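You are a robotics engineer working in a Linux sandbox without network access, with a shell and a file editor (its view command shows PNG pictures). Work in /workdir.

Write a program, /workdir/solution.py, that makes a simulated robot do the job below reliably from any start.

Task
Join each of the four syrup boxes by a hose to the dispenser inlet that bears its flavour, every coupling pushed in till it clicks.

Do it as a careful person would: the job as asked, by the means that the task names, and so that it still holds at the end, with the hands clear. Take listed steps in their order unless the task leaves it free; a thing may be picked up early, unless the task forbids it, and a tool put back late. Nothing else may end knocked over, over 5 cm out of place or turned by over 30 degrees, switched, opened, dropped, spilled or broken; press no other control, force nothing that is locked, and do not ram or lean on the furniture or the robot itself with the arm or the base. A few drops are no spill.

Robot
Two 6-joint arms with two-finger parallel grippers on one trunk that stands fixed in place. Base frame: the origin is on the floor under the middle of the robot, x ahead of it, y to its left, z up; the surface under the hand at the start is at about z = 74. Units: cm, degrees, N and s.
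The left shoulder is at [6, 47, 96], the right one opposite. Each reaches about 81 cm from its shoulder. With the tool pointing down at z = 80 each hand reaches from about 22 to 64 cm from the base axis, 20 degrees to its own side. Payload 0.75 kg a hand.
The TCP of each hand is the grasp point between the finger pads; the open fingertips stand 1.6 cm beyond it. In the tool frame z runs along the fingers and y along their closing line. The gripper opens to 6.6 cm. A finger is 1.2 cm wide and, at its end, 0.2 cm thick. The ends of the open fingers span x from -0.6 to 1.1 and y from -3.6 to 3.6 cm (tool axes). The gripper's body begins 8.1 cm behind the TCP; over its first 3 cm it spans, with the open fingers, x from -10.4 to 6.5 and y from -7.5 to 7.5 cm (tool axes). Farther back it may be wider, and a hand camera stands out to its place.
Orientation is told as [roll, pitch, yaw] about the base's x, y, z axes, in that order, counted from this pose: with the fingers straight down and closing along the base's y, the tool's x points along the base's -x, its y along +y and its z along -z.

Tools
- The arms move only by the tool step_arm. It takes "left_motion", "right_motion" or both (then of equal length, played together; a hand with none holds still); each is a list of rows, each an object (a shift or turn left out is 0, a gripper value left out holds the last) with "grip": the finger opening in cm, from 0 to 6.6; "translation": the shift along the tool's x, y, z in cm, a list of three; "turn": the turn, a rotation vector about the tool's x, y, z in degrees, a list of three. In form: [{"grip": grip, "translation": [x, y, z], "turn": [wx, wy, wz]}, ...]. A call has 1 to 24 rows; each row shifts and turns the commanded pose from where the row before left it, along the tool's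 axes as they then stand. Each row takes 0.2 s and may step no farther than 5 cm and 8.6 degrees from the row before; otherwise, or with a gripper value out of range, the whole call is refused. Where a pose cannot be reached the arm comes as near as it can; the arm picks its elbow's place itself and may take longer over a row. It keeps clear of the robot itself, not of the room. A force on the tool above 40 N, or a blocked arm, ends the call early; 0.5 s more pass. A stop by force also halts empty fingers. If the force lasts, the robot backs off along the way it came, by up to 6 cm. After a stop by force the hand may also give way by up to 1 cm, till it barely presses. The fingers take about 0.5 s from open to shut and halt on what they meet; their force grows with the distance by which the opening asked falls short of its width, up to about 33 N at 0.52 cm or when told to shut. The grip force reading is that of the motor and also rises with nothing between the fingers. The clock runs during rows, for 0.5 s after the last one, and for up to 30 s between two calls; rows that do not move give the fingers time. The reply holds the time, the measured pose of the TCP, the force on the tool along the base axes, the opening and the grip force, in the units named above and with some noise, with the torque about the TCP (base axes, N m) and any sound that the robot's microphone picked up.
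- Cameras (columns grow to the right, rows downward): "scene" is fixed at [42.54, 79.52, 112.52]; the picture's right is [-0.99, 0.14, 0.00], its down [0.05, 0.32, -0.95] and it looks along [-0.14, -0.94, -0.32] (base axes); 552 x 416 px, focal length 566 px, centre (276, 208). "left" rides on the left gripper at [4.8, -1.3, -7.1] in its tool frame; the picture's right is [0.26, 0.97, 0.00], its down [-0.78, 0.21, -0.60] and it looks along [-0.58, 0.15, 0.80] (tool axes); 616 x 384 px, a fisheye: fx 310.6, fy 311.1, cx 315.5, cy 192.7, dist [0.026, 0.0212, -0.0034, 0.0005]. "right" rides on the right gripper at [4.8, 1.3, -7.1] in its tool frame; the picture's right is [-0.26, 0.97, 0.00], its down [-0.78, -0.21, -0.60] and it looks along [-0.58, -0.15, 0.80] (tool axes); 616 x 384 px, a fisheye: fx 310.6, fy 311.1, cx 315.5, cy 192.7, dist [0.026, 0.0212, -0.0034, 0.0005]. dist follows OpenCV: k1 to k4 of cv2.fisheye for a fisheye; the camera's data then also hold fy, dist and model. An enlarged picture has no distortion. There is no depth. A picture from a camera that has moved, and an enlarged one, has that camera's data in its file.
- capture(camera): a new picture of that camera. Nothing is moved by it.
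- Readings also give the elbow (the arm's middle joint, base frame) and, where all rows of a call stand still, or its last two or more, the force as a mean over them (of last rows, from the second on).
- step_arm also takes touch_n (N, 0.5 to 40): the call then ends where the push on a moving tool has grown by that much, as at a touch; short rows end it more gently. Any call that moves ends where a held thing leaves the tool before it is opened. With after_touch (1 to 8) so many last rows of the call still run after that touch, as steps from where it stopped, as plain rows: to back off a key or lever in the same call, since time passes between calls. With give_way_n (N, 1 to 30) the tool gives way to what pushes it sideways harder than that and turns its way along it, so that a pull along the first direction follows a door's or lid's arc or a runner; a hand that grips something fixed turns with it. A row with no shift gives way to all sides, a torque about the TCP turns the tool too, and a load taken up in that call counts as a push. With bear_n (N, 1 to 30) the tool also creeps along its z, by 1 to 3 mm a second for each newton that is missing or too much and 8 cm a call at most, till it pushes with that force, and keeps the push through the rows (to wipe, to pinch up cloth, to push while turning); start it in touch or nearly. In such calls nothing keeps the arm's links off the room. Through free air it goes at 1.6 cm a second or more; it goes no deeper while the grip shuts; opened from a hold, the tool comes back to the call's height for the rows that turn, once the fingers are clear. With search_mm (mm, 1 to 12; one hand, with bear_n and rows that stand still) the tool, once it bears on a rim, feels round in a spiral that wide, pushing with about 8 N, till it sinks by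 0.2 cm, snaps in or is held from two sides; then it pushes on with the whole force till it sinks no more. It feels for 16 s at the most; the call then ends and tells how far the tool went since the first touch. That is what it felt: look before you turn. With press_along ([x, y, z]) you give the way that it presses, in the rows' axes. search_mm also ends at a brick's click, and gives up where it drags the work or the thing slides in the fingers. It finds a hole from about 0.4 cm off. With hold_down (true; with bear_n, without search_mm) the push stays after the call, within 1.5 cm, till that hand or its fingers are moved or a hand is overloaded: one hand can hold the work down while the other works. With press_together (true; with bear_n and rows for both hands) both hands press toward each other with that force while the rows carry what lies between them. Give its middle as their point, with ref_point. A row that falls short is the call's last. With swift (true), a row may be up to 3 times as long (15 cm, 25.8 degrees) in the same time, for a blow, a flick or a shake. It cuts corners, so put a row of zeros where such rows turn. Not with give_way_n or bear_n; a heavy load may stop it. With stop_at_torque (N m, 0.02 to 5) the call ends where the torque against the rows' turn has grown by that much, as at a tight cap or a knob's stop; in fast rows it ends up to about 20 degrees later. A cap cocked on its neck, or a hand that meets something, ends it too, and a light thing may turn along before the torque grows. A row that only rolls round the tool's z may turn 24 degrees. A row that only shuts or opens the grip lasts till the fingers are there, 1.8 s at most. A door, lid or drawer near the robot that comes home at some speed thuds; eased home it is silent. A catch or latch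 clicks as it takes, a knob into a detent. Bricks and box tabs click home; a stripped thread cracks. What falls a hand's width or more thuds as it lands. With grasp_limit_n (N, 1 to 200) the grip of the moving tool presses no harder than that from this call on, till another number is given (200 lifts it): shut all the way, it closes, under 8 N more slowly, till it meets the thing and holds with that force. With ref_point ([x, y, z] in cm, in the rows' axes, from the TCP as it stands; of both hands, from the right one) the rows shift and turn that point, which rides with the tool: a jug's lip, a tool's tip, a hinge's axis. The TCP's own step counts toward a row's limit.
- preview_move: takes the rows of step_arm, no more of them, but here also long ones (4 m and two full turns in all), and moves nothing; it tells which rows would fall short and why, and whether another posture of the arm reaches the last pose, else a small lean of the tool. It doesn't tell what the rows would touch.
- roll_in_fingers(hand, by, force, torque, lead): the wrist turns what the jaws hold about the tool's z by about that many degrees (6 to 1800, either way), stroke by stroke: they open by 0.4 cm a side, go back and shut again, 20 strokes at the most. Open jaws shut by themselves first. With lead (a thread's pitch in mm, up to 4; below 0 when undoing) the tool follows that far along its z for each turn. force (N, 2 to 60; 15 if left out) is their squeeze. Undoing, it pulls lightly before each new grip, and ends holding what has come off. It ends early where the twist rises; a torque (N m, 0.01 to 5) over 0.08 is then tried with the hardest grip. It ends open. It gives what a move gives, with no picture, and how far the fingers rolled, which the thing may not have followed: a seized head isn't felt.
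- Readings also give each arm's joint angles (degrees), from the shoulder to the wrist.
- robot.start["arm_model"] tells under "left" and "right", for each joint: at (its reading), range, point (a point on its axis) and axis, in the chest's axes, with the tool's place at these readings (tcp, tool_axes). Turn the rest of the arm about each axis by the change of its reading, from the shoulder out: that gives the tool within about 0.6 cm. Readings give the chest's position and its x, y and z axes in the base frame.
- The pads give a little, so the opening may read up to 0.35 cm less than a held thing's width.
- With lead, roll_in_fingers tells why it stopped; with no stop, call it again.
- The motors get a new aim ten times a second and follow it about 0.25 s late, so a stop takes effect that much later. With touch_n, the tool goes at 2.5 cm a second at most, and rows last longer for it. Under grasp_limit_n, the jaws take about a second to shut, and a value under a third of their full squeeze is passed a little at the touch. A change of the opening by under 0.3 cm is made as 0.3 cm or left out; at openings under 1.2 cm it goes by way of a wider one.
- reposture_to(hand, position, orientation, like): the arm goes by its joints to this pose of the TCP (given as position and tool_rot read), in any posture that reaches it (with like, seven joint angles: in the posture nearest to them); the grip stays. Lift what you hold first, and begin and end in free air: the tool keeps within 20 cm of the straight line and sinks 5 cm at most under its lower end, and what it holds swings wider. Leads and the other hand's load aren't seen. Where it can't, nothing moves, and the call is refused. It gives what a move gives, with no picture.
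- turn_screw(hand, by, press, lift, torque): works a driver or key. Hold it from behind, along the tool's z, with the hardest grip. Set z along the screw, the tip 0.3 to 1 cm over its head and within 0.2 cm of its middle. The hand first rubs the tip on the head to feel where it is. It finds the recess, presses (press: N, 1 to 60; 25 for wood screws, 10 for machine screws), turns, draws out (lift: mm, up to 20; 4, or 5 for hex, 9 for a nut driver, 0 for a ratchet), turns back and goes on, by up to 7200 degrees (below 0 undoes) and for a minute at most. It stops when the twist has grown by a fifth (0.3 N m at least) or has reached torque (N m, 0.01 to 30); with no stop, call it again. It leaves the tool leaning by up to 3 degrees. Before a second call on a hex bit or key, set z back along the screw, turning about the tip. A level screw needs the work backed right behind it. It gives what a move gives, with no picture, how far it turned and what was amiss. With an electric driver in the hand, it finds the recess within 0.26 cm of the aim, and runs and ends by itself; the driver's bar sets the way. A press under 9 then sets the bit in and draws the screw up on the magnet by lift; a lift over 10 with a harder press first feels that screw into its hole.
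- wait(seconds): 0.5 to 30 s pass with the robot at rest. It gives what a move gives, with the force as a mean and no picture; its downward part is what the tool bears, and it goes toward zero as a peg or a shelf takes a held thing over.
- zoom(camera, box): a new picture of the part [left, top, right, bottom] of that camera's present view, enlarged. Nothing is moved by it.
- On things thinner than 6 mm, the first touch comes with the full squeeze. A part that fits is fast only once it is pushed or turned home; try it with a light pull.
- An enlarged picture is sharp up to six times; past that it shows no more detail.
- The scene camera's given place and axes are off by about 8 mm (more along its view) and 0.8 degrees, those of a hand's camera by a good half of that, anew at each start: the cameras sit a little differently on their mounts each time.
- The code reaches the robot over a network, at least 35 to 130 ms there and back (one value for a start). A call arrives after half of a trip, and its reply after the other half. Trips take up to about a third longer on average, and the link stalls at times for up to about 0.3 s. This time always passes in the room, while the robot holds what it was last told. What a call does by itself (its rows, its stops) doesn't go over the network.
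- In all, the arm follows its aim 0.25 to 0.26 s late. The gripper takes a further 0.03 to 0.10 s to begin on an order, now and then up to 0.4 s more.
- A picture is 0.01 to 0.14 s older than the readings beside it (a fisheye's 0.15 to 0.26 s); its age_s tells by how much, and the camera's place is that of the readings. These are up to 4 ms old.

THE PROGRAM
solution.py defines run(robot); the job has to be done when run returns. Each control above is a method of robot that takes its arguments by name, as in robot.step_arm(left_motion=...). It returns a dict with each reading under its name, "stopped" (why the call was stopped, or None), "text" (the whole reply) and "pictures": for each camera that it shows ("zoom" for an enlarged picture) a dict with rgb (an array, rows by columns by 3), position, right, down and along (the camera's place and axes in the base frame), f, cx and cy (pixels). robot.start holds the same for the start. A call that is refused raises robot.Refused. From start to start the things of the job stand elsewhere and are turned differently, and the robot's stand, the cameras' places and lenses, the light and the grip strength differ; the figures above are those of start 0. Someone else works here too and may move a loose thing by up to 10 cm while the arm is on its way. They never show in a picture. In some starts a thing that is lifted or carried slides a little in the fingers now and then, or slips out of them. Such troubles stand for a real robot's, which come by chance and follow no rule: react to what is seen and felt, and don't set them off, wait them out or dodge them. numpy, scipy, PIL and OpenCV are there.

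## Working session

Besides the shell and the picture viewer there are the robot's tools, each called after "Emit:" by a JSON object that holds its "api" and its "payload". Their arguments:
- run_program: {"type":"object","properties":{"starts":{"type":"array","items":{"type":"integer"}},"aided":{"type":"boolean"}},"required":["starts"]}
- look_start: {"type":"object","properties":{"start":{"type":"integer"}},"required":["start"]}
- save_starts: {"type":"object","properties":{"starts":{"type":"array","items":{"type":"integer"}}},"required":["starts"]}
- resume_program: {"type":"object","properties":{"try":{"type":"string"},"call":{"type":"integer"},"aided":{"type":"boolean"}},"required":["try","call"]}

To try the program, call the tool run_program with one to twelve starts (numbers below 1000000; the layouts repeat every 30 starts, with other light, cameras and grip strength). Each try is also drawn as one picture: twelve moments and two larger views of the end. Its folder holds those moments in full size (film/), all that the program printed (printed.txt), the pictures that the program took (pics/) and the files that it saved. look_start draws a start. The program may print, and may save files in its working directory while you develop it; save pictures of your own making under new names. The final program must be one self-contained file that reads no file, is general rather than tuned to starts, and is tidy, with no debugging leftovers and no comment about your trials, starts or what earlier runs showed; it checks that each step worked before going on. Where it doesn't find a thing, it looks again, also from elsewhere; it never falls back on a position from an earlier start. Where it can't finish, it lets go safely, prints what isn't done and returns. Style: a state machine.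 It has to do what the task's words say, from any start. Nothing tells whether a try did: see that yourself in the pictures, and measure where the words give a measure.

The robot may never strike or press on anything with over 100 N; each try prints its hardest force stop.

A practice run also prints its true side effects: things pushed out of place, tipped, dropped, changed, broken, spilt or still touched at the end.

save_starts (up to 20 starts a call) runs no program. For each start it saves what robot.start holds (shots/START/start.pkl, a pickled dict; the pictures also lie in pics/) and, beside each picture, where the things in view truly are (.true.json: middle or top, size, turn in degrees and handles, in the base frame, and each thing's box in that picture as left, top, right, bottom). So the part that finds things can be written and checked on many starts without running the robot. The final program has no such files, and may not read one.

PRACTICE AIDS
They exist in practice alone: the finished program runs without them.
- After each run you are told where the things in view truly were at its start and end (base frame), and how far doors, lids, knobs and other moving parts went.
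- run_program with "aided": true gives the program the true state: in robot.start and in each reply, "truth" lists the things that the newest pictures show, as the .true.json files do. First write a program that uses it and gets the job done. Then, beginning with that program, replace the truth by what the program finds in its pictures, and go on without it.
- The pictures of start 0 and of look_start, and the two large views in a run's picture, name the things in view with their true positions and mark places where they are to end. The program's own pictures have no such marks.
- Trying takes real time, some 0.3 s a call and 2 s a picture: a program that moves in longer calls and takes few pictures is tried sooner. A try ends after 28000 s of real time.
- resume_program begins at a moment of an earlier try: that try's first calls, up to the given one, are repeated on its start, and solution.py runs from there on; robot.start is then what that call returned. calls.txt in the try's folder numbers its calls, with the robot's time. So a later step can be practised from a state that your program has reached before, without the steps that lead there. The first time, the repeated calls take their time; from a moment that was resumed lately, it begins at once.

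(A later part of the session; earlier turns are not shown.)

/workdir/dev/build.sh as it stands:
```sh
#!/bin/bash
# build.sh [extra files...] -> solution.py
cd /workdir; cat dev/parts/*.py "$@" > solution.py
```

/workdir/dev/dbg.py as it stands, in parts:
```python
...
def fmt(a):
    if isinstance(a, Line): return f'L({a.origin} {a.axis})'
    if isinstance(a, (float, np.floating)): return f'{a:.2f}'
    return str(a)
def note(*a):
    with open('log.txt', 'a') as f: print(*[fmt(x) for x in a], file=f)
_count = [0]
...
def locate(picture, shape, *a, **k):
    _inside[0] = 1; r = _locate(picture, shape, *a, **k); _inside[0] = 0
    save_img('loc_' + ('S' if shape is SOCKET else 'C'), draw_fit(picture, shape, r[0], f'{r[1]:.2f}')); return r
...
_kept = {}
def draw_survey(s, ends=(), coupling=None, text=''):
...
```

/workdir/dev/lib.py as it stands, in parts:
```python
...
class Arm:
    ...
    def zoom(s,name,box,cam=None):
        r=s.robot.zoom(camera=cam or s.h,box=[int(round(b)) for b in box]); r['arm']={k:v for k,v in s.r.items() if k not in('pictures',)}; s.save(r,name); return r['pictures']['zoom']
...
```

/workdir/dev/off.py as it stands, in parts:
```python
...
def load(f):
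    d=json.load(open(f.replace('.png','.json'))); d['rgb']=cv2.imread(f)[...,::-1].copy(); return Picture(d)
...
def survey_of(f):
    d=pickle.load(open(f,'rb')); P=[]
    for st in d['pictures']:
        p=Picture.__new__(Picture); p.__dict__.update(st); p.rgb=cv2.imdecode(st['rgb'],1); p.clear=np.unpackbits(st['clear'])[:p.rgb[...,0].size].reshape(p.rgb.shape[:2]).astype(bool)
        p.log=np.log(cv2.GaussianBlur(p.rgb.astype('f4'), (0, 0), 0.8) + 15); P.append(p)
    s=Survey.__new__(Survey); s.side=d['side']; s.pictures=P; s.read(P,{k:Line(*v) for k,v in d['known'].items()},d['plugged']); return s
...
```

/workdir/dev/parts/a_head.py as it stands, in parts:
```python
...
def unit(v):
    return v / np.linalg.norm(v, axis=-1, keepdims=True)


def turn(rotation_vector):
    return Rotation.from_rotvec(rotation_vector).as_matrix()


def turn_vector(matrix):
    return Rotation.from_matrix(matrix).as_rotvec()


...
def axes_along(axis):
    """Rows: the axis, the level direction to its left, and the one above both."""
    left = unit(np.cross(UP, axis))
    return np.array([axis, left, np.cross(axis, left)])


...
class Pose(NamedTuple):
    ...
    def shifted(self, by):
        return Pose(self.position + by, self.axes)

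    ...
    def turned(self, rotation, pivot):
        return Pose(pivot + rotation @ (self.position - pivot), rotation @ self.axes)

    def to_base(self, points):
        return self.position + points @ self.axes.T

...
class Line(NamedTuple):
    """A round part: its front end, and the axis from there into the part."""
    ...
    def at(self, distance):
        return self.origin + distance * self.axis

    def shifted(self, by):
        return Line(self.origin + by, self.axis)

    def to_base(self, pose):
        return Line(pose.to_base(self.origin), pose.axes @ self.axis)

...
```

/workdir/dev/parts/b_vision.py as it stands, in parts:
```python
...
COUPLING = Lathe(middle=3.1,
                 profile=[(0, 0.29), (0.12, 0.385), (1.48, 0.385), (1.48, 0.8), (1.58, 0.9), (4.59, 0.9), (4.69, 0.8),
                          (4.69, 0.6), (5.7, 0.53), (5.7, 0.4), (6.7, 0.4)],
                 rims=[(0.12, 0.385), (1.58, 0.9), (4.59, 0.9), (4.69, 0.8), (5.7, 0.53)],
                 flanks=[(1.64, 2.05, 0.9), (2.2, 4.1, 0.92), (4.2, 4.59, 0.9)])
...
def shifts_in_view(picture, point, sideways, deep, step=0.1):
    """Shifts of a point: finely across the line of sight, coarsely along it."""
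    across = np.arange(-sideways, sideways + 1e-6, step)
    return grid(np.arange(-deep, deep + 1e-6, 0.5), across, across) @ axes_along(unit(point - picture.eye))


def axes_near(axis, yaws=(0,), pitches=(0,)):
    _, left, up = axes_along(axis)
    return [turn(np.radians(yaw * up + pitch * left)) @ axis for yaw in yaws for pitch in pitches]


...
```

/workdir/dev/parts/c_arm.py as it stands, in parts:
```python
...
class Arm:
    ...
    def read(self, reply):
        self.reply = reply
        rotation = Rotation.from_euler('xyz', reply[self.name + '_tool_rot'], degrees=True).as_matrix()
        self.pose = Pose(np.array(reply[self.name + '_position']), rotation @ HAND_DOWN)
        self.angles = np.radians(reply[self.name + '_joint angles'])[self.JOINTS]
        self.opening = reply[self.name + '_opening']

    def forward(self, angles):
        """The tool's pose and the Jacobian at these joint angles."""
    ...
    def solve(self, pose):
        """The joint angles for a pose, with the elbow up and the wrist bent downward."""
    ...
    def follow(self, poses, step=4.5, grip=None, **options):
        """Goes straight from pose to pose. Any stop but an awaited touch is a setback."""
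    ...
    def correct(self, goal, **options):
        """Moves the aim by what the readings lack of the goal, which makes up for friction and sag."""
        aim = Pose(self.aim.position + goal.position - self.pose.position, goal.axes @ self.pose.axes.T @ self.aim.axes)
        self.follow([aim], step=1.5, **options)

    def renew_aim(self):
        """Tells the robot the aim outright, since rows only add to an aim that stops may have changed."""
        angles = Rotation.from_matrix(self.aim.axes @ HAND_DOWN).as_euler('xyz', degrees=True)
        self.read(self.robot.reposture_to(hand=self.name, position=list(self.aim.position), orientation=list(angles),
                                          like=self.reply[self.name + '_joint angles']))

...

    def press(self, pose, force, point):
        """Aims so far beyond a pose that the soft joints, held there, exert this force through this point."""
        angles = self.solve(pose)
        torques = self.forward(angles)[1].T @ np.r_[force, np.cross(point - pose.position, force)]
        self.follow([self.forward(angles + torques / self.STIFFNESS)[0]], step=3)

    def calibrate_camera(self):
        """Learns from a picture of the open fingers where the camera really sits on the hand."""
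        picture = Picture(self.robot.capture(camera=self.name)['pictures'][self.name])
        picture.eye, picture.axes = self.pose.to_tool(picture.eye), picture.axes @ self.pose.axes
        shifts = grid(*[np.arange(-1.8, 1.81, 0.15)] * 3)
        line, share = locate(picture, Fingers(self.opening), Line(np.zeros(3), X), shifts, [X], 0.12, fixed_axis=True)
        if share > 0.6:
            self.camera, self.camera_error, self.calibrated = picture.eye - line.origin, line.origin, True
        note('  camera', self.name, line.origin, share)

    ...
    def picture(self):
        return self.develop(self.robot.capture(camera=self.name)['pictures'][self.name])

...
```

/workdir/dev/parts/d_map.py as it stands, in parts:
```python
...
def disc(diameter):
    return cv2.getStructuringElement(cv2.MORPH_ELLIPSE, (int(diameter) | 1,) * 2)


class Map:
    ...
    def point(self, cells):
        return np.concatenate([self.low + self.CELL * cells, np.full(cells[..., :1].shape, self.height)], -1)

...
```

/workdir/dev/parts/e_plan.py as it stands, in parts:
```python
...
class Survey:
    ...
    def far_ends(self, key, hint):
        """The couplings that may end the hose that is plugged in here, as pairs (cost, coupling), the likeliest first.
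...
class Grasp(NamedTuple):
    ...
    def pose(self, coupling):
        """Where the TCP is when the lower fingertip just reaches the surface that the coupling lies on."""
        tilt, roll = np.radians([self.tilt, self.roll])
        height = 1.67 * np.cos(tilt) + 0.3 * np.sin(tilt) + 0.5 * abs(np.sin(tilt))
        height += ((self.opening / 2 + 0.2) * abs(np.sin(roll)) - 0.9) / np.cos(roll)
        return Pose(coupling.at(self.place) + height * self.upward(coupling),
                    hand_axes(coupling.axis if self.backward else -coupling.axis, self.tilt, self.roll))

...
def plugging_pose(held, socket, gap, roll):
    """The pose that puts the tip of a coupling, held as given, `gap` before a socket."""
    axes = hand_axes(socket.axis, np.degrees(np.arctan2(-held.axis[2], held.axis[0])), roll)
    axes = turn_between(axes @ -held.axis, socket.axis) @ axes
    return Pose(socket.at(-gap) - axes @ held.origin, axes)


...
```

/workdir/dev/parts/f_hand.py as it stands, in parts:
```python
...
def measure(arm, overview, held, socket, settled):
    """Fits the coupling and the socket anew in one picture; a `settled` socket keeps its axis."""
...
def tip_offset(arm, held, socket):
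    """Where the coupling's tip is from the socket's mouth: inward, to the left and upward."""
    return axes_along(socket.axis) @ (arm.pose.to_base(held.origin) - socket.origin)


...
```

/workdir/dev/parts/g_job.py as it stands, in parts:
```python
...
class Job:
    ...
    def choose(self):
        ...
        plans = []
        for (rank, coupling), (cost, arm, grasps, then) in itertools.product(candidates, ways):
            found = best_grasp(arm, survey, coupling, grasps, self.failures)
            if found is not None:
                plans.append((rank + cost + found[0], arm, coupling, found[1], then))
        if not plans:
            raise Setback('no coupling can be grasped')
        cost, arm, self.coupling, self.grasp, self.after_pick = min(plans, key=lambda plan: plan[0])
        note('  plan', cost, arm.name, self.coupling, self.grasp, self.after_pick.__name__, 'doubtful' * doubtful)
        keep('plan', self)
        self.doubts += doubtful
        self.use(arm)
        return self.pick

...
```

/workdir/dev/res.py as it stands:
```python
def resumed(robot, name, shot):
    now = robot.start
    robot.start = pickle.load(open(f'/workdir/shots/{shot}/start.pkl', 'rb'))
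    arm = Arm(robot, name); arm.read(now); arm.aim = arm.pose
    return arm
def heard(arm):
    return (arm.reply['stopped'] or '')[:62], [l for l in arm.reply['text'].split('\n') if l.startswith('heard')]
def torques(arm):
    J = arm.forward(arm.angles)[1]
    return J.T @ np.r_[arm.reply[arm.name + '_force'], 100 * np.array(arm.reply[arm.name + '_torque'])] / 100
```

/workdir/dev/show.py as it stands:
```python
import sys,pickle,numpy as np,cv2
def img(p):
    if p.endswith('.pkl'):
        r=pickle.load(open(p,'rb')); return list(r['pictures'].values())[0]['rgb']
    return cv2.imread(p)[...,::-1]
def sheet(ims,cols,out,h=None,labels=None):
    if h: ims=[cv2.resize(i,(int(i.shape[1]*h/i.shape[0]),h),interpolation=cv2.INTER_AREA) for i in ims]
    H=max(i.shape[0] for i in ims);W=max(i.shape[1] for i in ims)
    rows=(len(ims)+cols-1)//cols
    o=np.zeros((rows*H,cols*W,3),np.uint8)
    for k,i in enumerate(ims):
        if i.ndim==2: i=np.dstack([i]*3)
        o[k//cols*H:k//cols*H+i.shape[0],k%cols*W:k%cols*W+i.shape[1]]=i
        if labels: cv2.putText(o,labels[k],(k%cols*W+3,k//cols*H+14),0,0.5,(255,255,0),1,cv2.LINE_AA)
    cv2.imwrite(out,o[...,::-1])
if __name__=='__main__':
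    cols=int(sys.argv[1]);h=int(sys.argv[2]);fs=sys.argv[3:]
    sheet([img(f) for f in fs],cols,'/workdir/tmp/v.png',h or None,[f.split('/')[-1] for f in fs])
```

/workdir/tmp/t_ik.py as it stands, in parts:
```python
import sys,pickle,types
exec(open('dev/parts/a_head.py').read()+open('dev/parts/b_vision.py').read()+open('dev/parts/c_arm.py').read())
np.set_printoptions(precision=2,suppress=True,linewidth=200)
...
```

View /workdir/tmp/v.png

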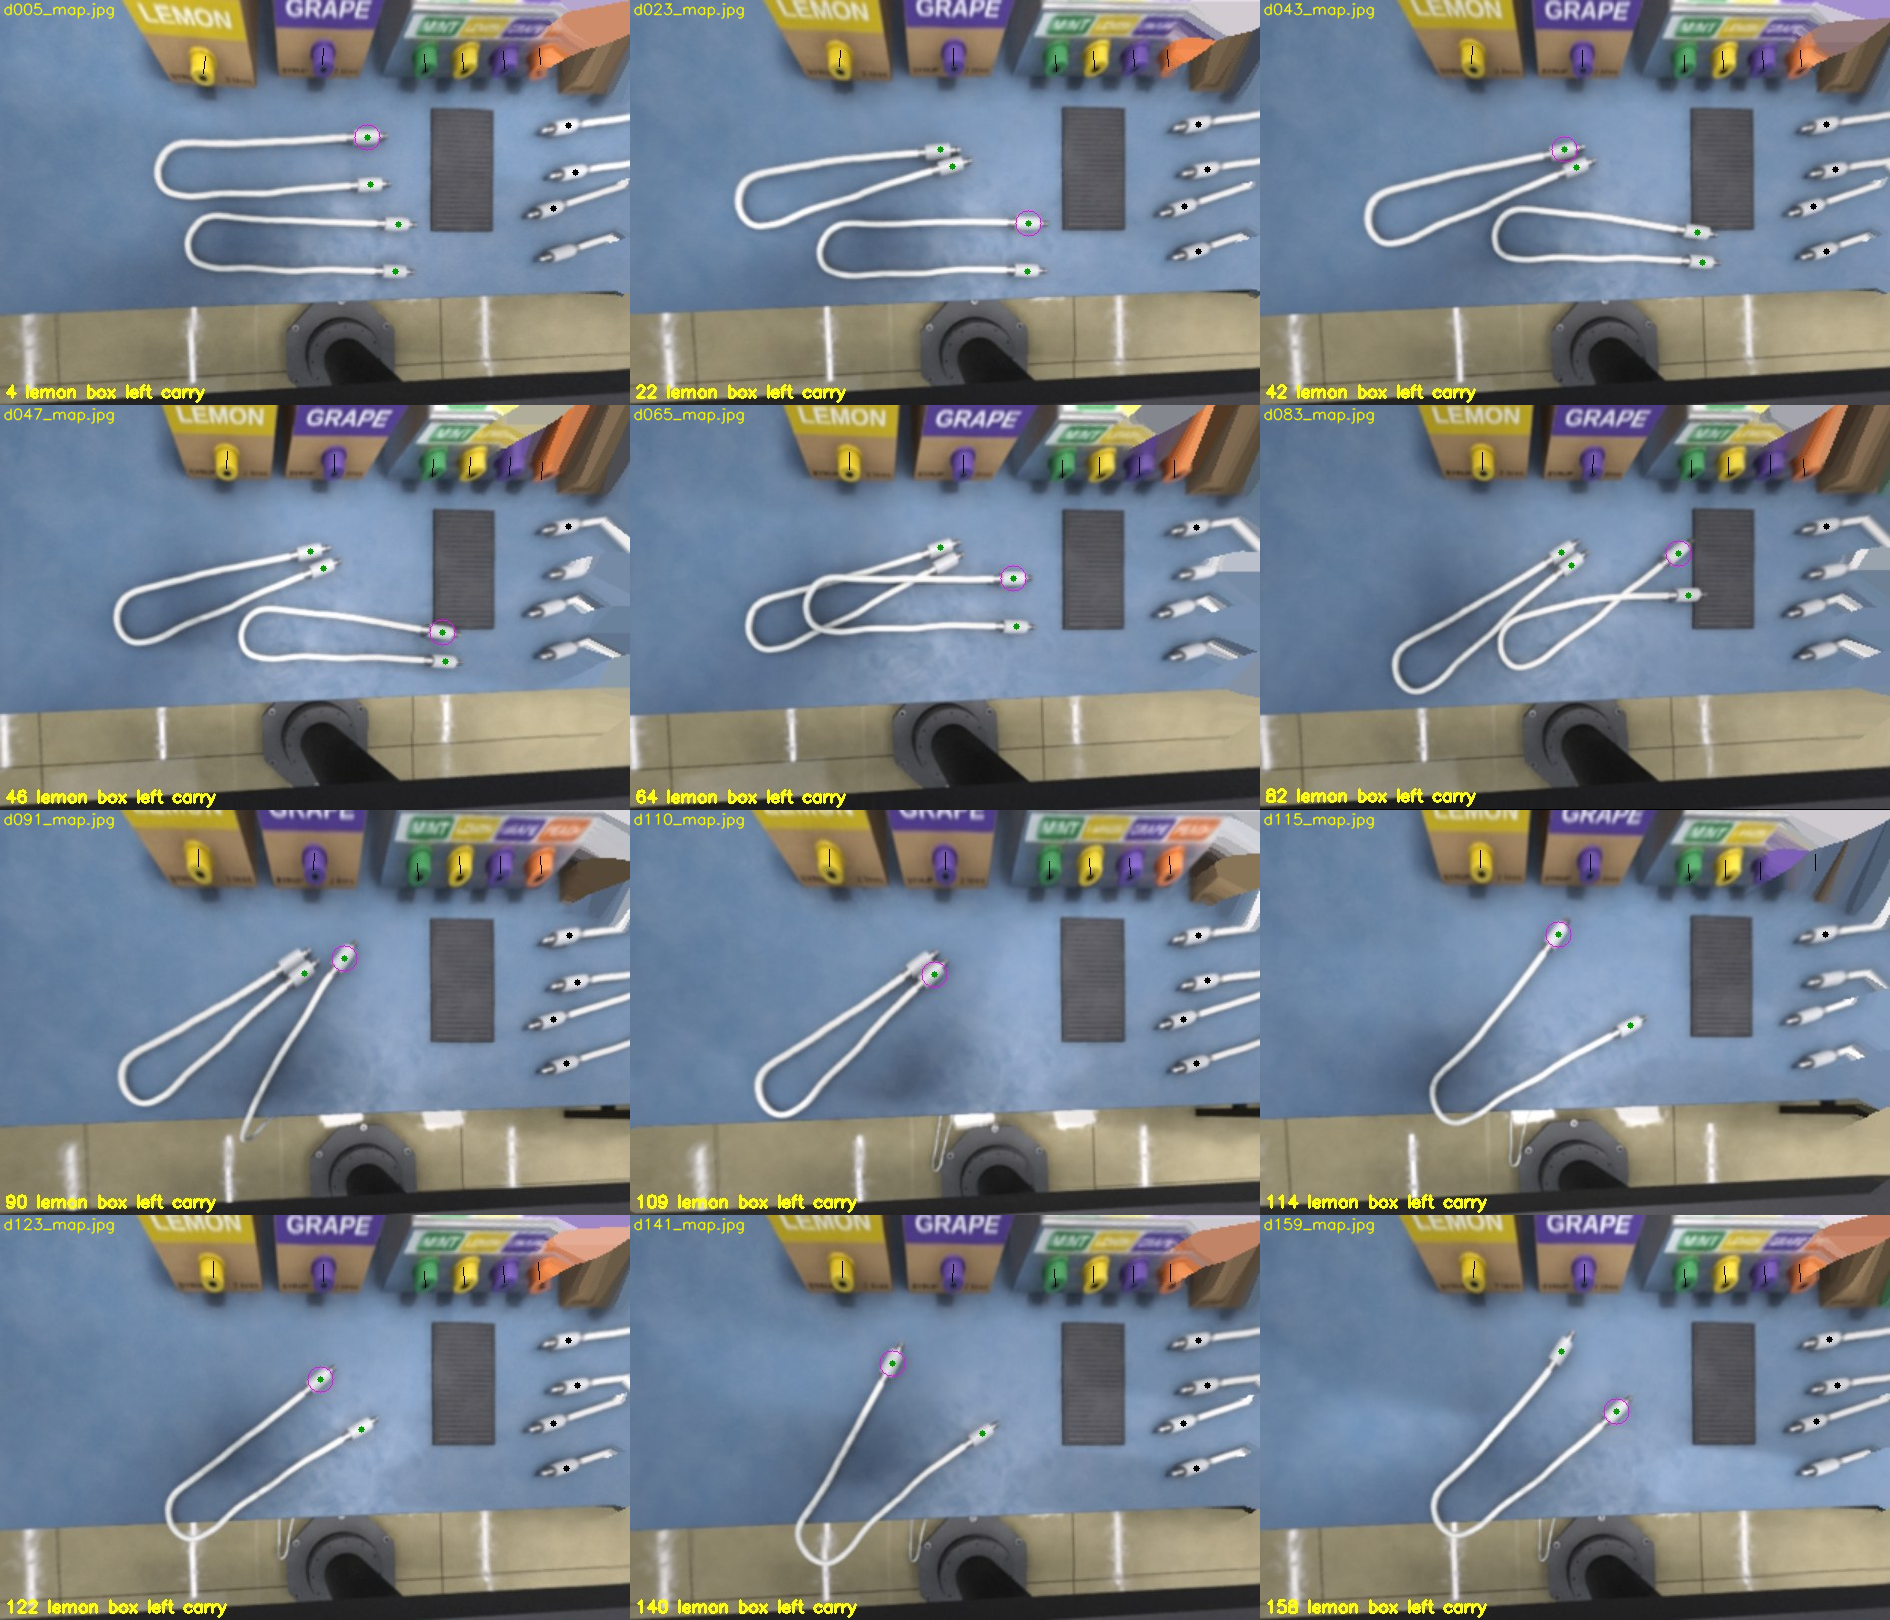

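```bash
cd /workdir; python3 - <<'EOF'
p='dev/parts/c_arm.py'; s=open(p).read()
a=s.index("    def press("); b=s.index("    def calibrate_camera(")
s=s[:a]+'''    def lag(self):
        """By how much friction and load keep each joint from its aim."""
        return self.solve(self.aim) - self.solve(self.pose)

    def pressing(self, pose, lag, force, point):
        """The aim at which the soft joints, held at this pose and lagging so, exert this force through this point."""
        angles = self.solve(pose)
        torques = self.forward(angles)[1].T @ np.r_[force, np.cross(point - pose.position, force)]
        return self.forward(angles + lag + torques / self.STIFFNESS)[0]

'''+s[b:]
open(p,'w').write(s)
p='dev/parts/g_job.py'; s=open(p).read()
s=s.replace("'doubtful' * doubtful","'doubtful' * int(doubtful)")
open(p,'w').write(s)
EOF
cat > tmp/e4.py <<'EOF'
def run(robot):
    arm = resumed(robot, 'left', 0); arm.camera_error = np.array([0.28, -0.28, 0.44]); arm.renew_aim()
    held = Line(np.array([-2.23, 0.03, 2.44]), unit(np.array([0.91, 0.01, -0.42]))); socket = Line(np.array([55.04, 28.47, 78.37]), unit(np.array([1, -.05, 0.02]))); roll = 0
    overview = arm.picture(); T = 8
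    lags = {}
    for twist in (-T, T, -T, T, -T):
        goal = plugging_pose(held, socket, 2.5, roll + twist)
        if twist in lags: arm.follow([arm.pressing(plugging_pose(held, socket, 2.5, roll + t), lags[twist], 0 * X, X) for t in (-twist, -twist / 2, 0, twist / 2, twist)], step=3)
        else: arm.follow([goal], step=3)
        if twist == T or T in lags: lags[twist] = arm.lag()
        print(twist, tip_offset(arm, held, socket), np.degrees(arm.lag()), np.degrees(arm.angles))
    def align():
        nonlocal held, socket
        for gap in (1.8, 1.1, 0.5):
            arm.correct(plugging_pose(held, socket, gap, roll)); held, socket = measure(arm, overview, held, socket, gap < 1.5)
        for gap in (0.05, -0.3, -0.55): arm.correct(plugging_pose(held, socket, gap, roll))
    def look():
        h, s = measure(arm, overview, held, socket, False); print('    look', tip_offset(arm, h, s), np.degrees(axes_along(s.axis) @ -arm.pose.axes @ h.axis)[1:], fmt(h), fmt(s))
    align(); look()
    start, axis = arm.pose, socket.axis; pivot = start.to_base(held.at(1)); lag = arm.lag()
    def aim(force, twist, lag):
        advance = np.clip((arm.pose.to_base(held.at(1)) - pivot) @ axis, 0, 1.1) * axis
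        return arm.pressing(start.turned(turn(np.radians(twist) * axis), pivot).shifted(advance), lag, force * axis, pivot + advance)
    def tell(*a): print(a, tip_offset(arm, held, socket), np.degrees(axes_along(axis) @ turn_vector(arm.pose.axes @ start.axes.T)), np.array(arm.reply['left_force']), 'snap' in arm.reply['text']); return 'snap' in arm.reply['text']
    for f in (4, 8, 12):
        arm.follow([aim(f, 0, lag)], step=3); tell(f)
    look(); last = 0
    for f in (12, 14, 16, 18, 20):
        for twist in (T, -T, T, -T):
            arm.follow([aim(f, t, lags[twist]) for t in np.linspace(last, twist, 5)], step=3); last = twist
            if tell(f, twist): look(); return
        look()
EOF
dev/build.sh dev/dbg.py dev/res.py tmp/e4.py; ls -l --time-style=full-iso runs/025_start14/ | awk '{print $7,$9}' | grep -E "s0[0-9]{2}.pkl" | cut -c1-8,19-
```

```text
00:56:57 s002.pkl
00:57:10 s004.pkl
00:59:27 s022.pkl
```

Emit:
{"api": "resume_program", "payload": {"try": "025_start0", "call": 45}}

```text
start 0: the program ran to its end; ended at 86 s after 29 calls; force stops 0; side effects: sl hose2 b is still touched; picture: runs/026_start0/film.png
truly, at the start (base frame, cm): syrup hose middle [36.1, 21.2, 74.5]; hose coupling middle [31.9, 5.6, 74.9], turned 175.0 degrees; hose coupling middle [38.3, 5.2, 74.9], turned 173.0 degrees; syrup hose middle [46.3, 24.6, 74.5]; hose coupling middle [43.7, 8.7, 74.9], turned -179.0 degrees; hose coupling middle [50.1, 8.9, 74.9], turned 179.0 degrees; syrup hose middle [41.1, -32.2, 74.5]; hose coupling middle [33.7, -17.9, 74.9], turned -165.0 degrees; hose coupling middle [39.8, -16.1, 74.9], turned -166.0 degrees; syrup hose middle [50.7, -34.6, 74.5]; hose coupling middle [45.0, -19.5, 74.9], turned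 -171.0 degrees; hose coupling middle [51.3, -18.4, 74.9], turned -173.0 degrees; drip mat middle [45.8, -4.6, 74.2], turned -91.0 degrees; mint syrup box middle [66.0, -24.5, 79.7], turned -89.0 degrees; grape syrup box middle [67.9, 15.0, 79.7], turned -90.0 degrees; peach syrup box middle [67.0, -40.4, 79.7], turned -98.0 degrees
truly, at the end (base frame, cm): syrup hose middle [35.5, 21.2, 74.5]; hose coupling middle [31.9, 5.6, 74.9], turned -3.0 degrees; hose coupling middle [38.3, 5.2, 74.9], turned -3.0 degrees; syrup hose middle [38.9, 36.7, 75.2]; hose coupling middle [46.2, 24.1, 74.9], turned -137.0 degrees; hose coupling middle [53.7, 29.2, 78.2], turned 88.0 degrees; syrup hose middle [41.1, -32.2, 74.5]; hose coupling middle [33.7, -17.9, 74.9], turned -165.0 degrees; hose coupling middle [39.8, -16.1, 74.9], turned -166.0 degrees; syrup hose middle [50.7, -34.6, 74.5]; hose coupling middle [45.0, -19.5, 74.9], turned -171.0 degrees; lemon syrup box middle [66.8, 28.4, 79.7], turned -93.0 degrees; grape syrup box middle [67.9, 15.0, 79.7], turned -90.0 degrees; drip mat middle [45.8, -4.6, 74.2], turned -91.0 degrees; syrup dispenser middle [67.9, -5.0, 89.0], turned -90.0 degrees
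-8 [-3.33  0.19 -0.85] [-0.2  -0.43 -0.88  0.5  -0.15 -0.72] [ 23.8  26.8 114.2 -10.3  13.8  32.6]
8 [-3.15  0.62 -0.78] [ 0.34 -0.33 -1.03 -0.01  0.16 -0.12] [ 30.5  29.6 108.8 -40.8  29.1  60.6]
-8 [-3.17  0.04 -1.51] [-0.27 -1.72  0.04  0.13 -0.29 -0.33] [ 23.9  28.1 113.3 -10.   14.   32.4]
8 [-2.55 -0.09 -0.11] [ 0.3  -0.47 -0.92 -0.48  0.18  0.36] [ 30.8  29.4 107.6 -40.4  29.2  60. ]
-8 [-2.51  0.08  0.03] [-0.09 -1.63 -0.08 -0.6  -0.19  0.74] [ 23.5  26.4 113.3  -9.1  13.6  30.9]
    look [ 0.18 -0.03 -0.09] [-0.2  -0.97] L([-2.23  0.04  2.49] [ 0.91  0.01 -0.42]) L([55.06 28.5  78.37] [ 1.   -0.05  0.02])
(4,) [ 0.25  0.01 -0.1 ] [-0.09 -0.1  -0.14] [-18.4   4.9   8.3] False
(8,) [ 0.76  0.03 -0.01] [-0.27 -0.4  -0.22] [-14.9   2.9   1.3] False
(12,) [ 1.04  0.06 -0.04] [-0.27 -0.3  -0.12] [-24.    4.1   3.7] False
    look [1.07 0.01 0.  ] [-0.48  0.73] L([-2.26  0.02  2.4 ] [ 0.91  0.01 -0.41]) L([55.   28.51 78.41] [ 1.   -0.04  0.01])
(12, 8) [1.18 0.01 0.05] [ 8.05 -0.3   0.08] [-15.    3.5  -1.3] False
(12, -8) [ 1.17  0.15 -0.1 ] [-7.8   0.    0.07] [-7.2 -0.9 -2.5] False
(12, 8) [1.27 0.01 0.04] [ 7.59 -0.49 -0.11] [-15.5   4.3   0.1] False
(12, -8) [ 1.28  0.15 -0.11] [-7.71  0.09  0.32] [-3.5 -2.9 -1.6] False
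    look [1.27 0.01 0.02] [-0.07  0.38] L([-2.25  0.04  2.37] [ 0.91  0.01 -0.41]) L([55.03 28.62 78.34] [ 1.   -0.04  0.01])
(14, 8) [1.42 0.03 0.02] [ 7.88 -0.19 -0.01] [-16.5   4.1  -1.4] False
(14, -8) [ 1.45  0.13 -0.11] [-7.87 -0.32  0.21] [-3.  -3.3 -3.5] True
    look [1.43 0.   0.02] [-0.23  0.81] L([-2.25  0.06  2.37] [ 0.91  0.01 -0.41]) L([55.04 28.62 78.34] [ 1.   -0.04  0.01])
```

```bash
cd /workdir; ls runs/025_start14/film | head -20; cat > tmp/t13.py <<'EOF'
exec(open('/workdir/dev/off.py').read())
s=survey_of('runs/025_start14/s022.pkl'); s.far_ends(('lemon','box'),None)
F=sorted(glob.glob('runs/025_start14/film/*'))
ims=[cv2.imread(f)[...,::-1] for f in F[3:8]]+[draw_survey(s,_kept['ends'])]
sheet(ims,3,'tmp/v.png',400)
EOF
python3 tmp/t13.py
```

```text
00_0s.png
01_11s.png
02_21s.png
03_32s.png
04_44s.png
05_58s.png
06_70s.png
07_82s.png
08_95s.png
09_101s.png
10_114s.png
11_124s.png
```

View /workdir/tmp/v.png

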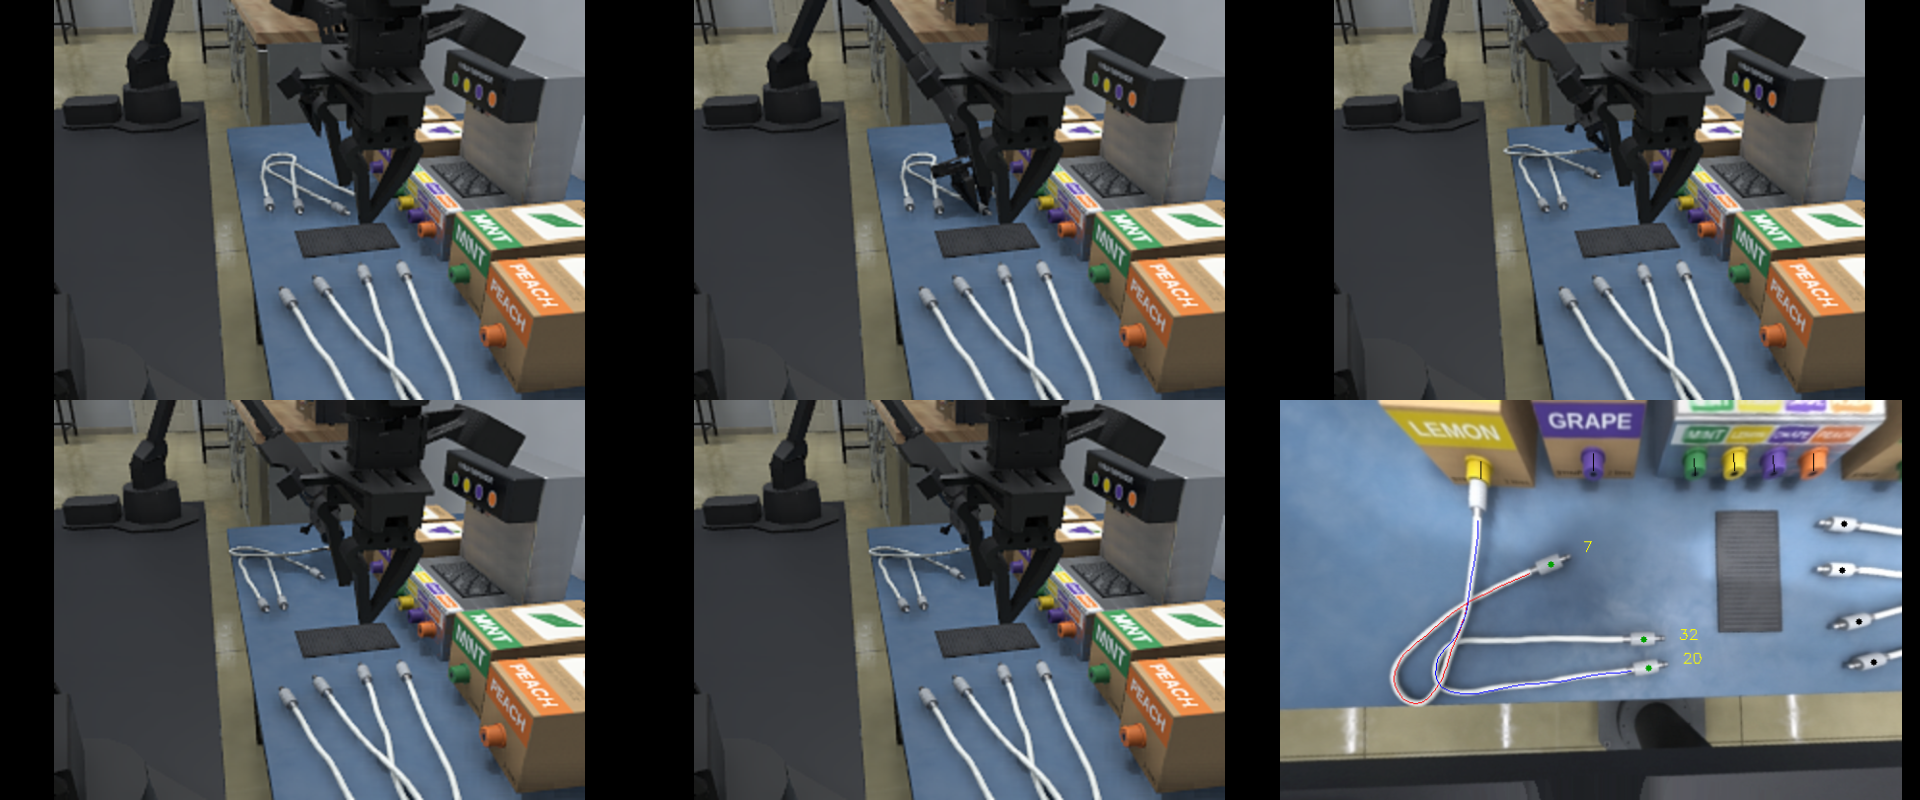

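```bash
cd /workdir; grep -v stroke runs/025_start0/log.txt | grep -B5 SETBACK | grep -v -E "target|choose|survey|look" | cut -c1-150 | head -64
```

```text
  plan 4.45 left L([49.65 16.56 74.9 ] [-0.26  0.97  0.  ]) Grasp(place=3.3, tilt=25, roll=0, opening=2.7, backward=False) carry 
[263] pick
  above 0 0 [ 0.2 -2.2  0. ] 0.95
  lying [-1.45  0.86 -0.31] [-0.21  0.96  0.16] 0.43
SETBACK pick the coupling is not where it was
--
  opening 1.66
[540] carry
  spot [-2.07 -2.65  0.  ] None
  spot [7.05 0.35 0.  ] None
  spot [ 7.51 -3.26  0.  ] None
SETBACK carry the socket is not to be seen
--
  above 0 0 [-0.2 -1.8  0. ] 0.97
  lying [0.55 1.41 0.1 ] [-0.59  0.81 -0.01] 0.78
  lying [ 0.06 -0.03 -0.06] [-0.58  0.81 -0.01] 0.74
  down [-0.2  -0.6   1.46]
  opening 0.00
SETBACK pick the fingers do not hold the coupling
--
  spot [-1.58 -2.96  0.  ] L([56.5  27.71 78.42] [0.99 0.06 0.1 ])
  held L([-2.41  0.02  2.18] [ 0.91  0.01 -0.43]) 0.88
  roll (np.float64(0.0), np.float64(-0.0)) place 3.11
[736] insert
  near None
SETBACK insert the socket is lost from sight
--
  plan 1.90 left L([49.24 52.3  74.9 ] [-0.61 -0.79  0.  ]) Grasp(place=3.3, tilt=25, roll=0, opening=3.4, backward=False) carry 
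[1661] pick
  above 0 0 [-0.2 -3.   0. ] 0.95
  lying [ 1.1  -0.38 -0.38] [-0.68 -0.74 -0.  ] 0.47
  lying [-0.64 -0.9   0.83] [-0.67 -0.74  0.05] 0.37
SETBACK pick the coupling is not where it was
--
  opening 1.63
[1703] carry
  spot [-2.09 -2.58  0.  ] None
  spot [ 6.89 -0.14  0.  ] None
  spot [ 7.16 -2.78  0.  ] None
SETBACK carry the socket is not to be seen
--
  plan 3.49 left L([46.36 12.67 74.9 ] [-0.79  0.61  0.  ]) Grasp(place=3.3, tilt=25, roll=10, opening=3.4, backward=False) carry 
[2064] pick
  above 0 0 [-0.  -1.8  0. ] 0.97
  lying [-1.02 -0.71  0.16] [-0.77  0.62  0.16] 0.43
SETBACK pick the coupling is not where it was
--
  plan 4.89 left L([49.94 50.99 74.9 ] [-0.71 -0.71  0.  ]) Grasp(place=2.9, tilt=25, roll=0, opening=3.4, backward=False) carry 
[2086] pick
  above 0 0 [-0.2 -2.6  0. ] 0.96
  lying [ 0.94 -0.55 -0.38] [-0.75 -0.66  0.01] 0.45
SETBACK pick the coupling is not where it was
--
  plan 2.74 left L([46.05  0.1  74.9 ] [-0.5   0.87  0.  ]) Grasp(place=3.3, tilt=25, roll=0, opening=3.4, backward=False) carry 
[2331] pick
  above 0 0 [-0.2 -2.2  0. ] 0.96
  lying [-1.16 -0.1   0.06] [-0.47  0.87  0.15] 0.44
SETBACK pick the coupling is not where it was
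--
  plan 4.04 left L([48.25 50.33 74.9 ] [-0.5  -0.87  0.  ]) Grasp(place=3.3, tilt=25, roll=0, opening=3.4, backward=False) carry 
[2353] pick
  above 0 0 [-0.4 -2.2  0. ] 0.97
  lying [ 0.88  0.19 -0.44] [-0.47 -0.88  0.02] 0.43
SETBACK pick the coupling is not where it was
```

```bash
cd /workdir; cat > dev/at.py <<'EOF'
"""at.py RUN PATTERN [n] : sheet of the debug pictures saved just before log lines that match"""
import sys,re,glob,subprocess
run,pat=sys.argv[1:3]; n=int(sys.argv[3]) if len(sys.argv)>3 else 1; most=int(sys.argv[4]) if len(sys.argv)>4 else 8
files=[]; last=0
for l in open(f'/workdir/runs/{run}/log.txt'):
    m=re.search(r'#(\d+)$',l.strip())
    if m and re.search(pat,l):
        k=int(m.group(1)); files+=[f for i in range(k-n+1,k+1) for f in glob.glob(f'/workdir/runs/{run}/d{i:03d}_*')]
subprocess.run(['python3','/workdir/dev/show.py','4','400']+files[:most])
EOF
sed -i "s/print(\*\[fmt(x) for x in a\], file=f)/print(*[fmt(x) for x in a], f'#{_count[0]}', file=f)/" dev/dbg.py
python3 - <<'EOF'
import glob,re,subprocess
# pictures just before surveys that follow setbacks
L=open('/workdir/runs/025_start0/log.txt').read().split('\n'); out=[]
for i,l in enumerate(L):
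    if l.startswith('SETBACK'):
        s=next(x for x in L[i:] if 'survey s' in x); k=int(s.split('s')[-1]); out.append((l,k))
F=[]
for l,k in out[:9]:
    for j in ((1,2,3) if 'carry' in l and len(F)<4 else (1,)): F+=glob.glob(f'/workdir/runs/025_start0/d{k-j:03d}_*')
subprocess.run(['python3','/workdir/dev/show.py','4','400']+F[:12])
EOF
```

```text
(no output)
```

View /workdir/tmp/v.png

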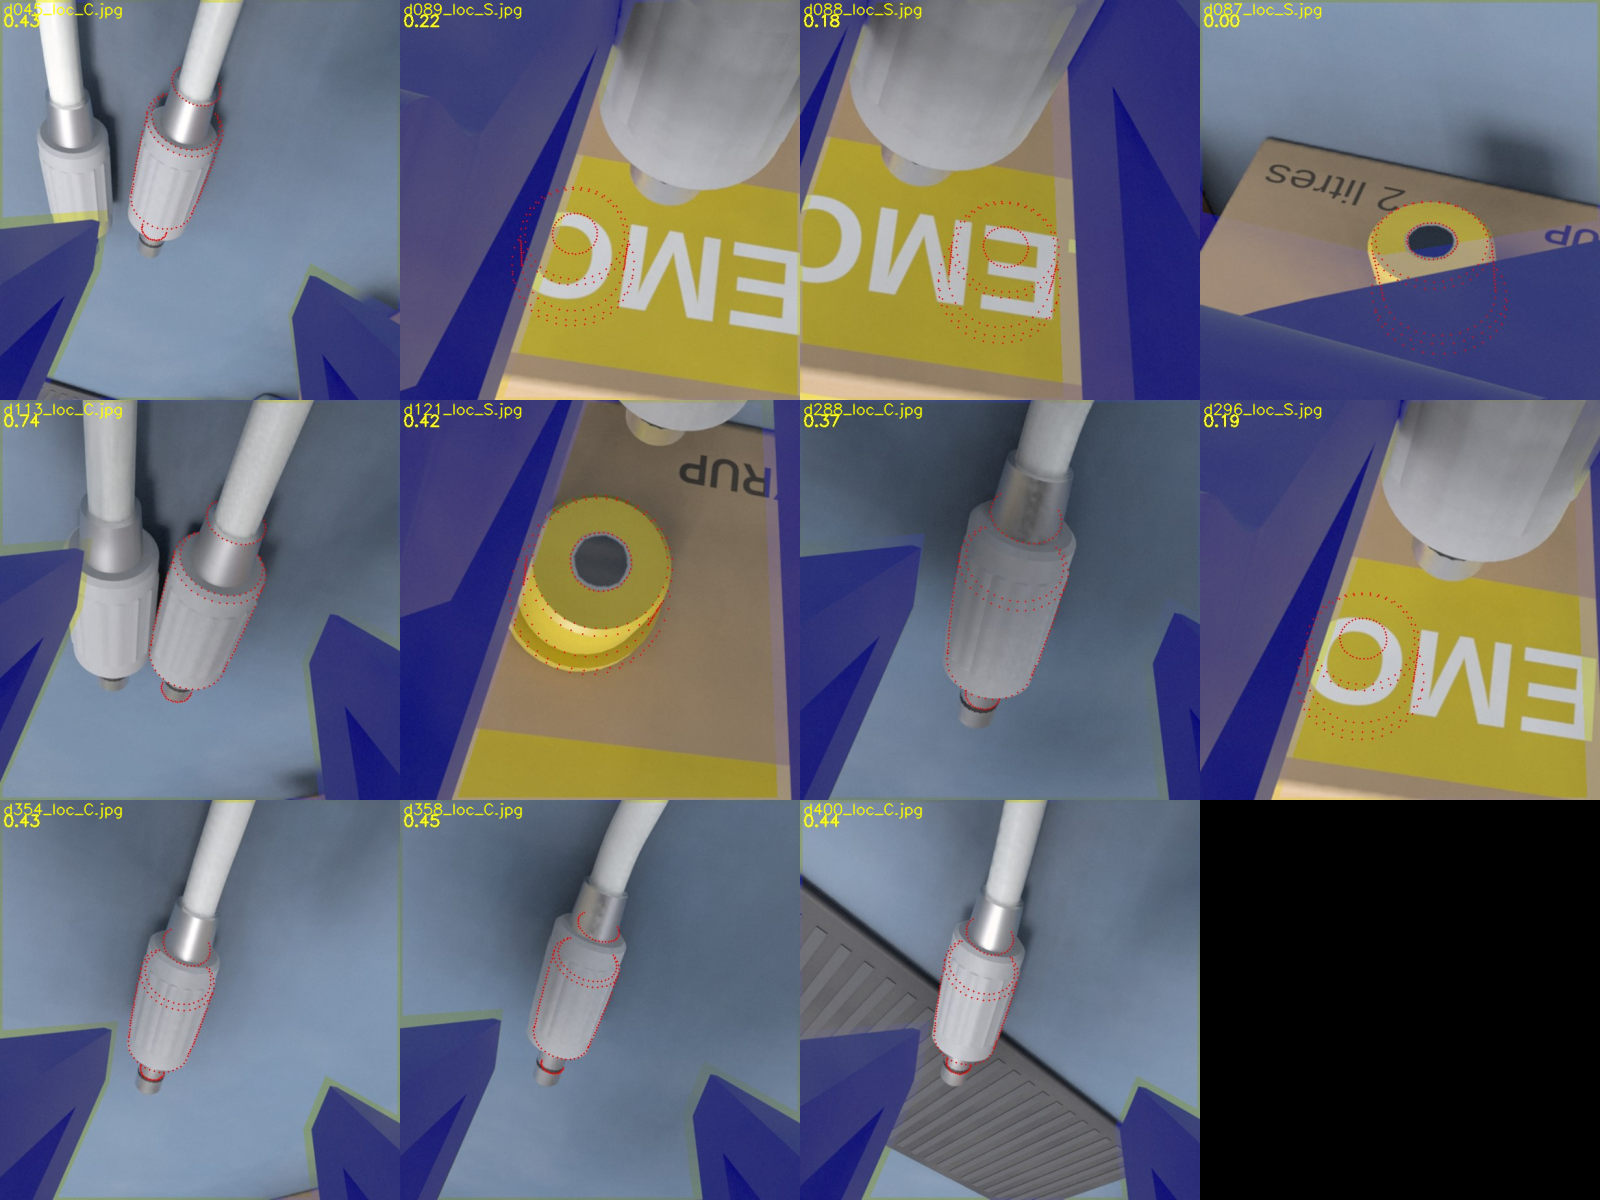

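```bash
cd /workdir; ls runs/025_start0/pics | grep png | sed -n 14,30p | tr '\n' ' '; python3 dev/show.py 2 384 $(ls runs/025_start0/pics/*left.png | sed -n 9,12p)
```

```text
025_left.png 028_left.png 031_left.png 033_left.png 034_zoom.png 037_left.png 038_zoom.png 048_left.png 049_zoom.png 050_zoom.png 052_left.png 053_zoom.png 056_zoom.png 058_zoom.png 060_zoom.png 062_zoom.png 067_zoom.png 
```

View /workdir/tmp/v.png

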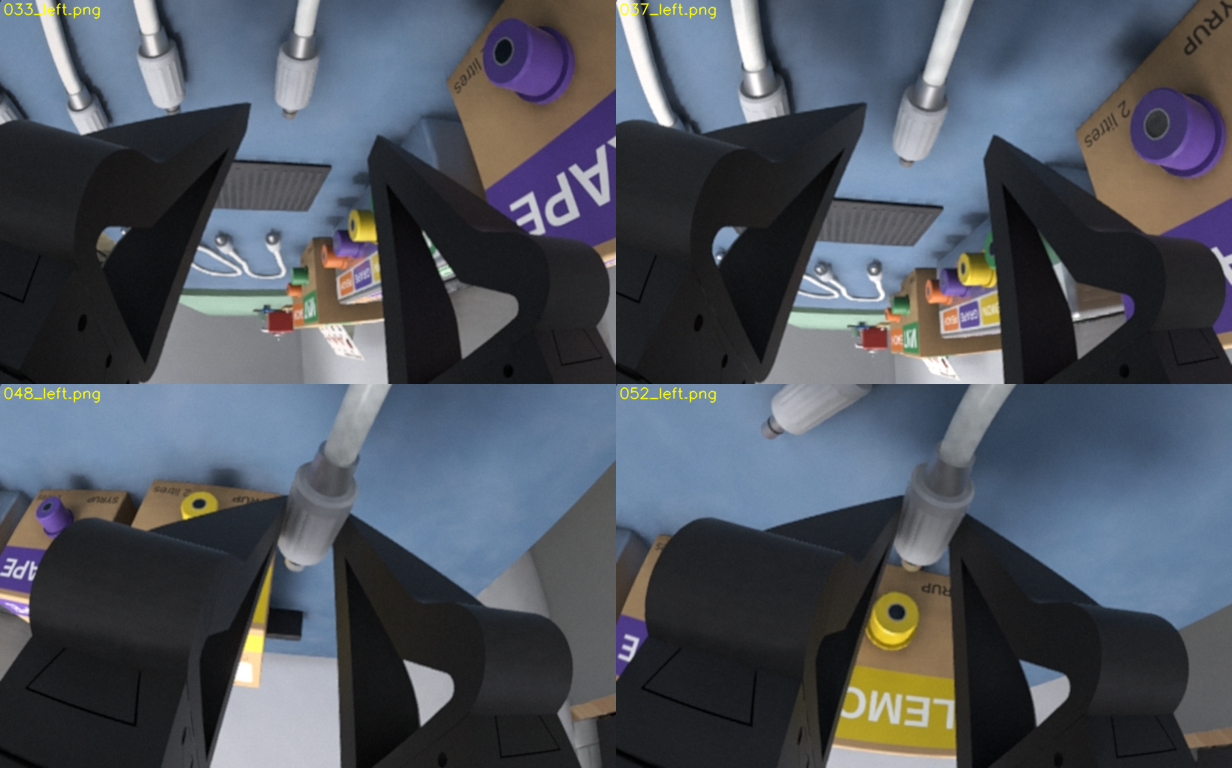

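```bash
cd /workdir; cat > tmp/t14.py <<'EOF'
exec(open('/workdir/dev/off.py').read())
import re
def cases():
    run='runs/025_start0'; Z=sorted(glob.glob(run+'/pics/*zoom.png'),key=lambda f:int(f.split('/')[-1].split('_')[0])); out=[]; zi=0; first=False
    for l in open(run+'/log.txt'):
        if l.startswith('  plan'): ax=np.array(re.findall(r'\[([^\]]*)\]',l)[1].split(),float); first=True
        if l.startswith(('  lying','  spot','  near','  held')):
            if l.startswith('  lying') and first: out.append((Z[zi],unit(ax),float(l.split()[-1]))); first=False
            zi+=1
    return out
CS=[]
for f,ax,sh in cases():
    p=load(f); p.eye-=np.array([0,0,0.]); mid=p.point(np.array(p.size/2),74.9+0.4)
    b=cv2.GaussianBlur(p.rgb.max(2),(0,0),2)<45; p.clear&=cv2.dilate(b.astype('u1'),disc(9))==0
    CS.append((p,Line(mid-3.1*ax,ax),sh))
def ev(name,fn):
    t=time.time(); S=np.array([fn(p,g)[1] for p,g,_ in CS]); print(name,np.round(S*10).astype(int),(S>0.65).mean(),'%.2fs'%((time.time()-t)/len(CS)),flush=True)
def base(p,g,deep=1.4,count=4,pit=(-10,0,10)): return locate(p,COUPLING,g,shifts_in_view(p,g.at(3.1),1.8,deep),axes_near(g.axis,(-14,-7,0,7,14),pit),count=count)
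if __name__=='__main__':
    print(np.round(np.array([c[2] for c in CS])*10).astype(int)); CS[:]=[c for c in CS if c[2]<0.7][:14]
    ev('base',base); ev('deep',lambda p,g:base(p,g,2.5)); ev('count',lambda p,g:base(p,g,1.4,12)); ev('level',lambda p,g:base(p,g,1.5,4,(0,)))
EOF
python3 tmp/t14.py
```

```text
[9 8 4 8 5 8 8 8 8 8 6 5 9 8 9 8 9 5 6 6 5 8 4 4 8 6 4 4 4 5 5 4 4 4 5 5 5 4 5 4 4 4 4 4 5]
base [6 5 5 5 5 6 5 8 4 5 9 4 5 4] 0.14285714285714285 1.80s
deep [5 7 6 8 5 6 5 8 4 4 9 4 5 5] 0.2857142857142857 3.12s
count [8 6 5 8 8 6 6 8 8 8 9 8 8 4] 0.6428571428571429 2.61s
level [9 8 6 8 5 8 6 5 4 5 6 5 5 5] 0.2857142857142857 0.75s
```

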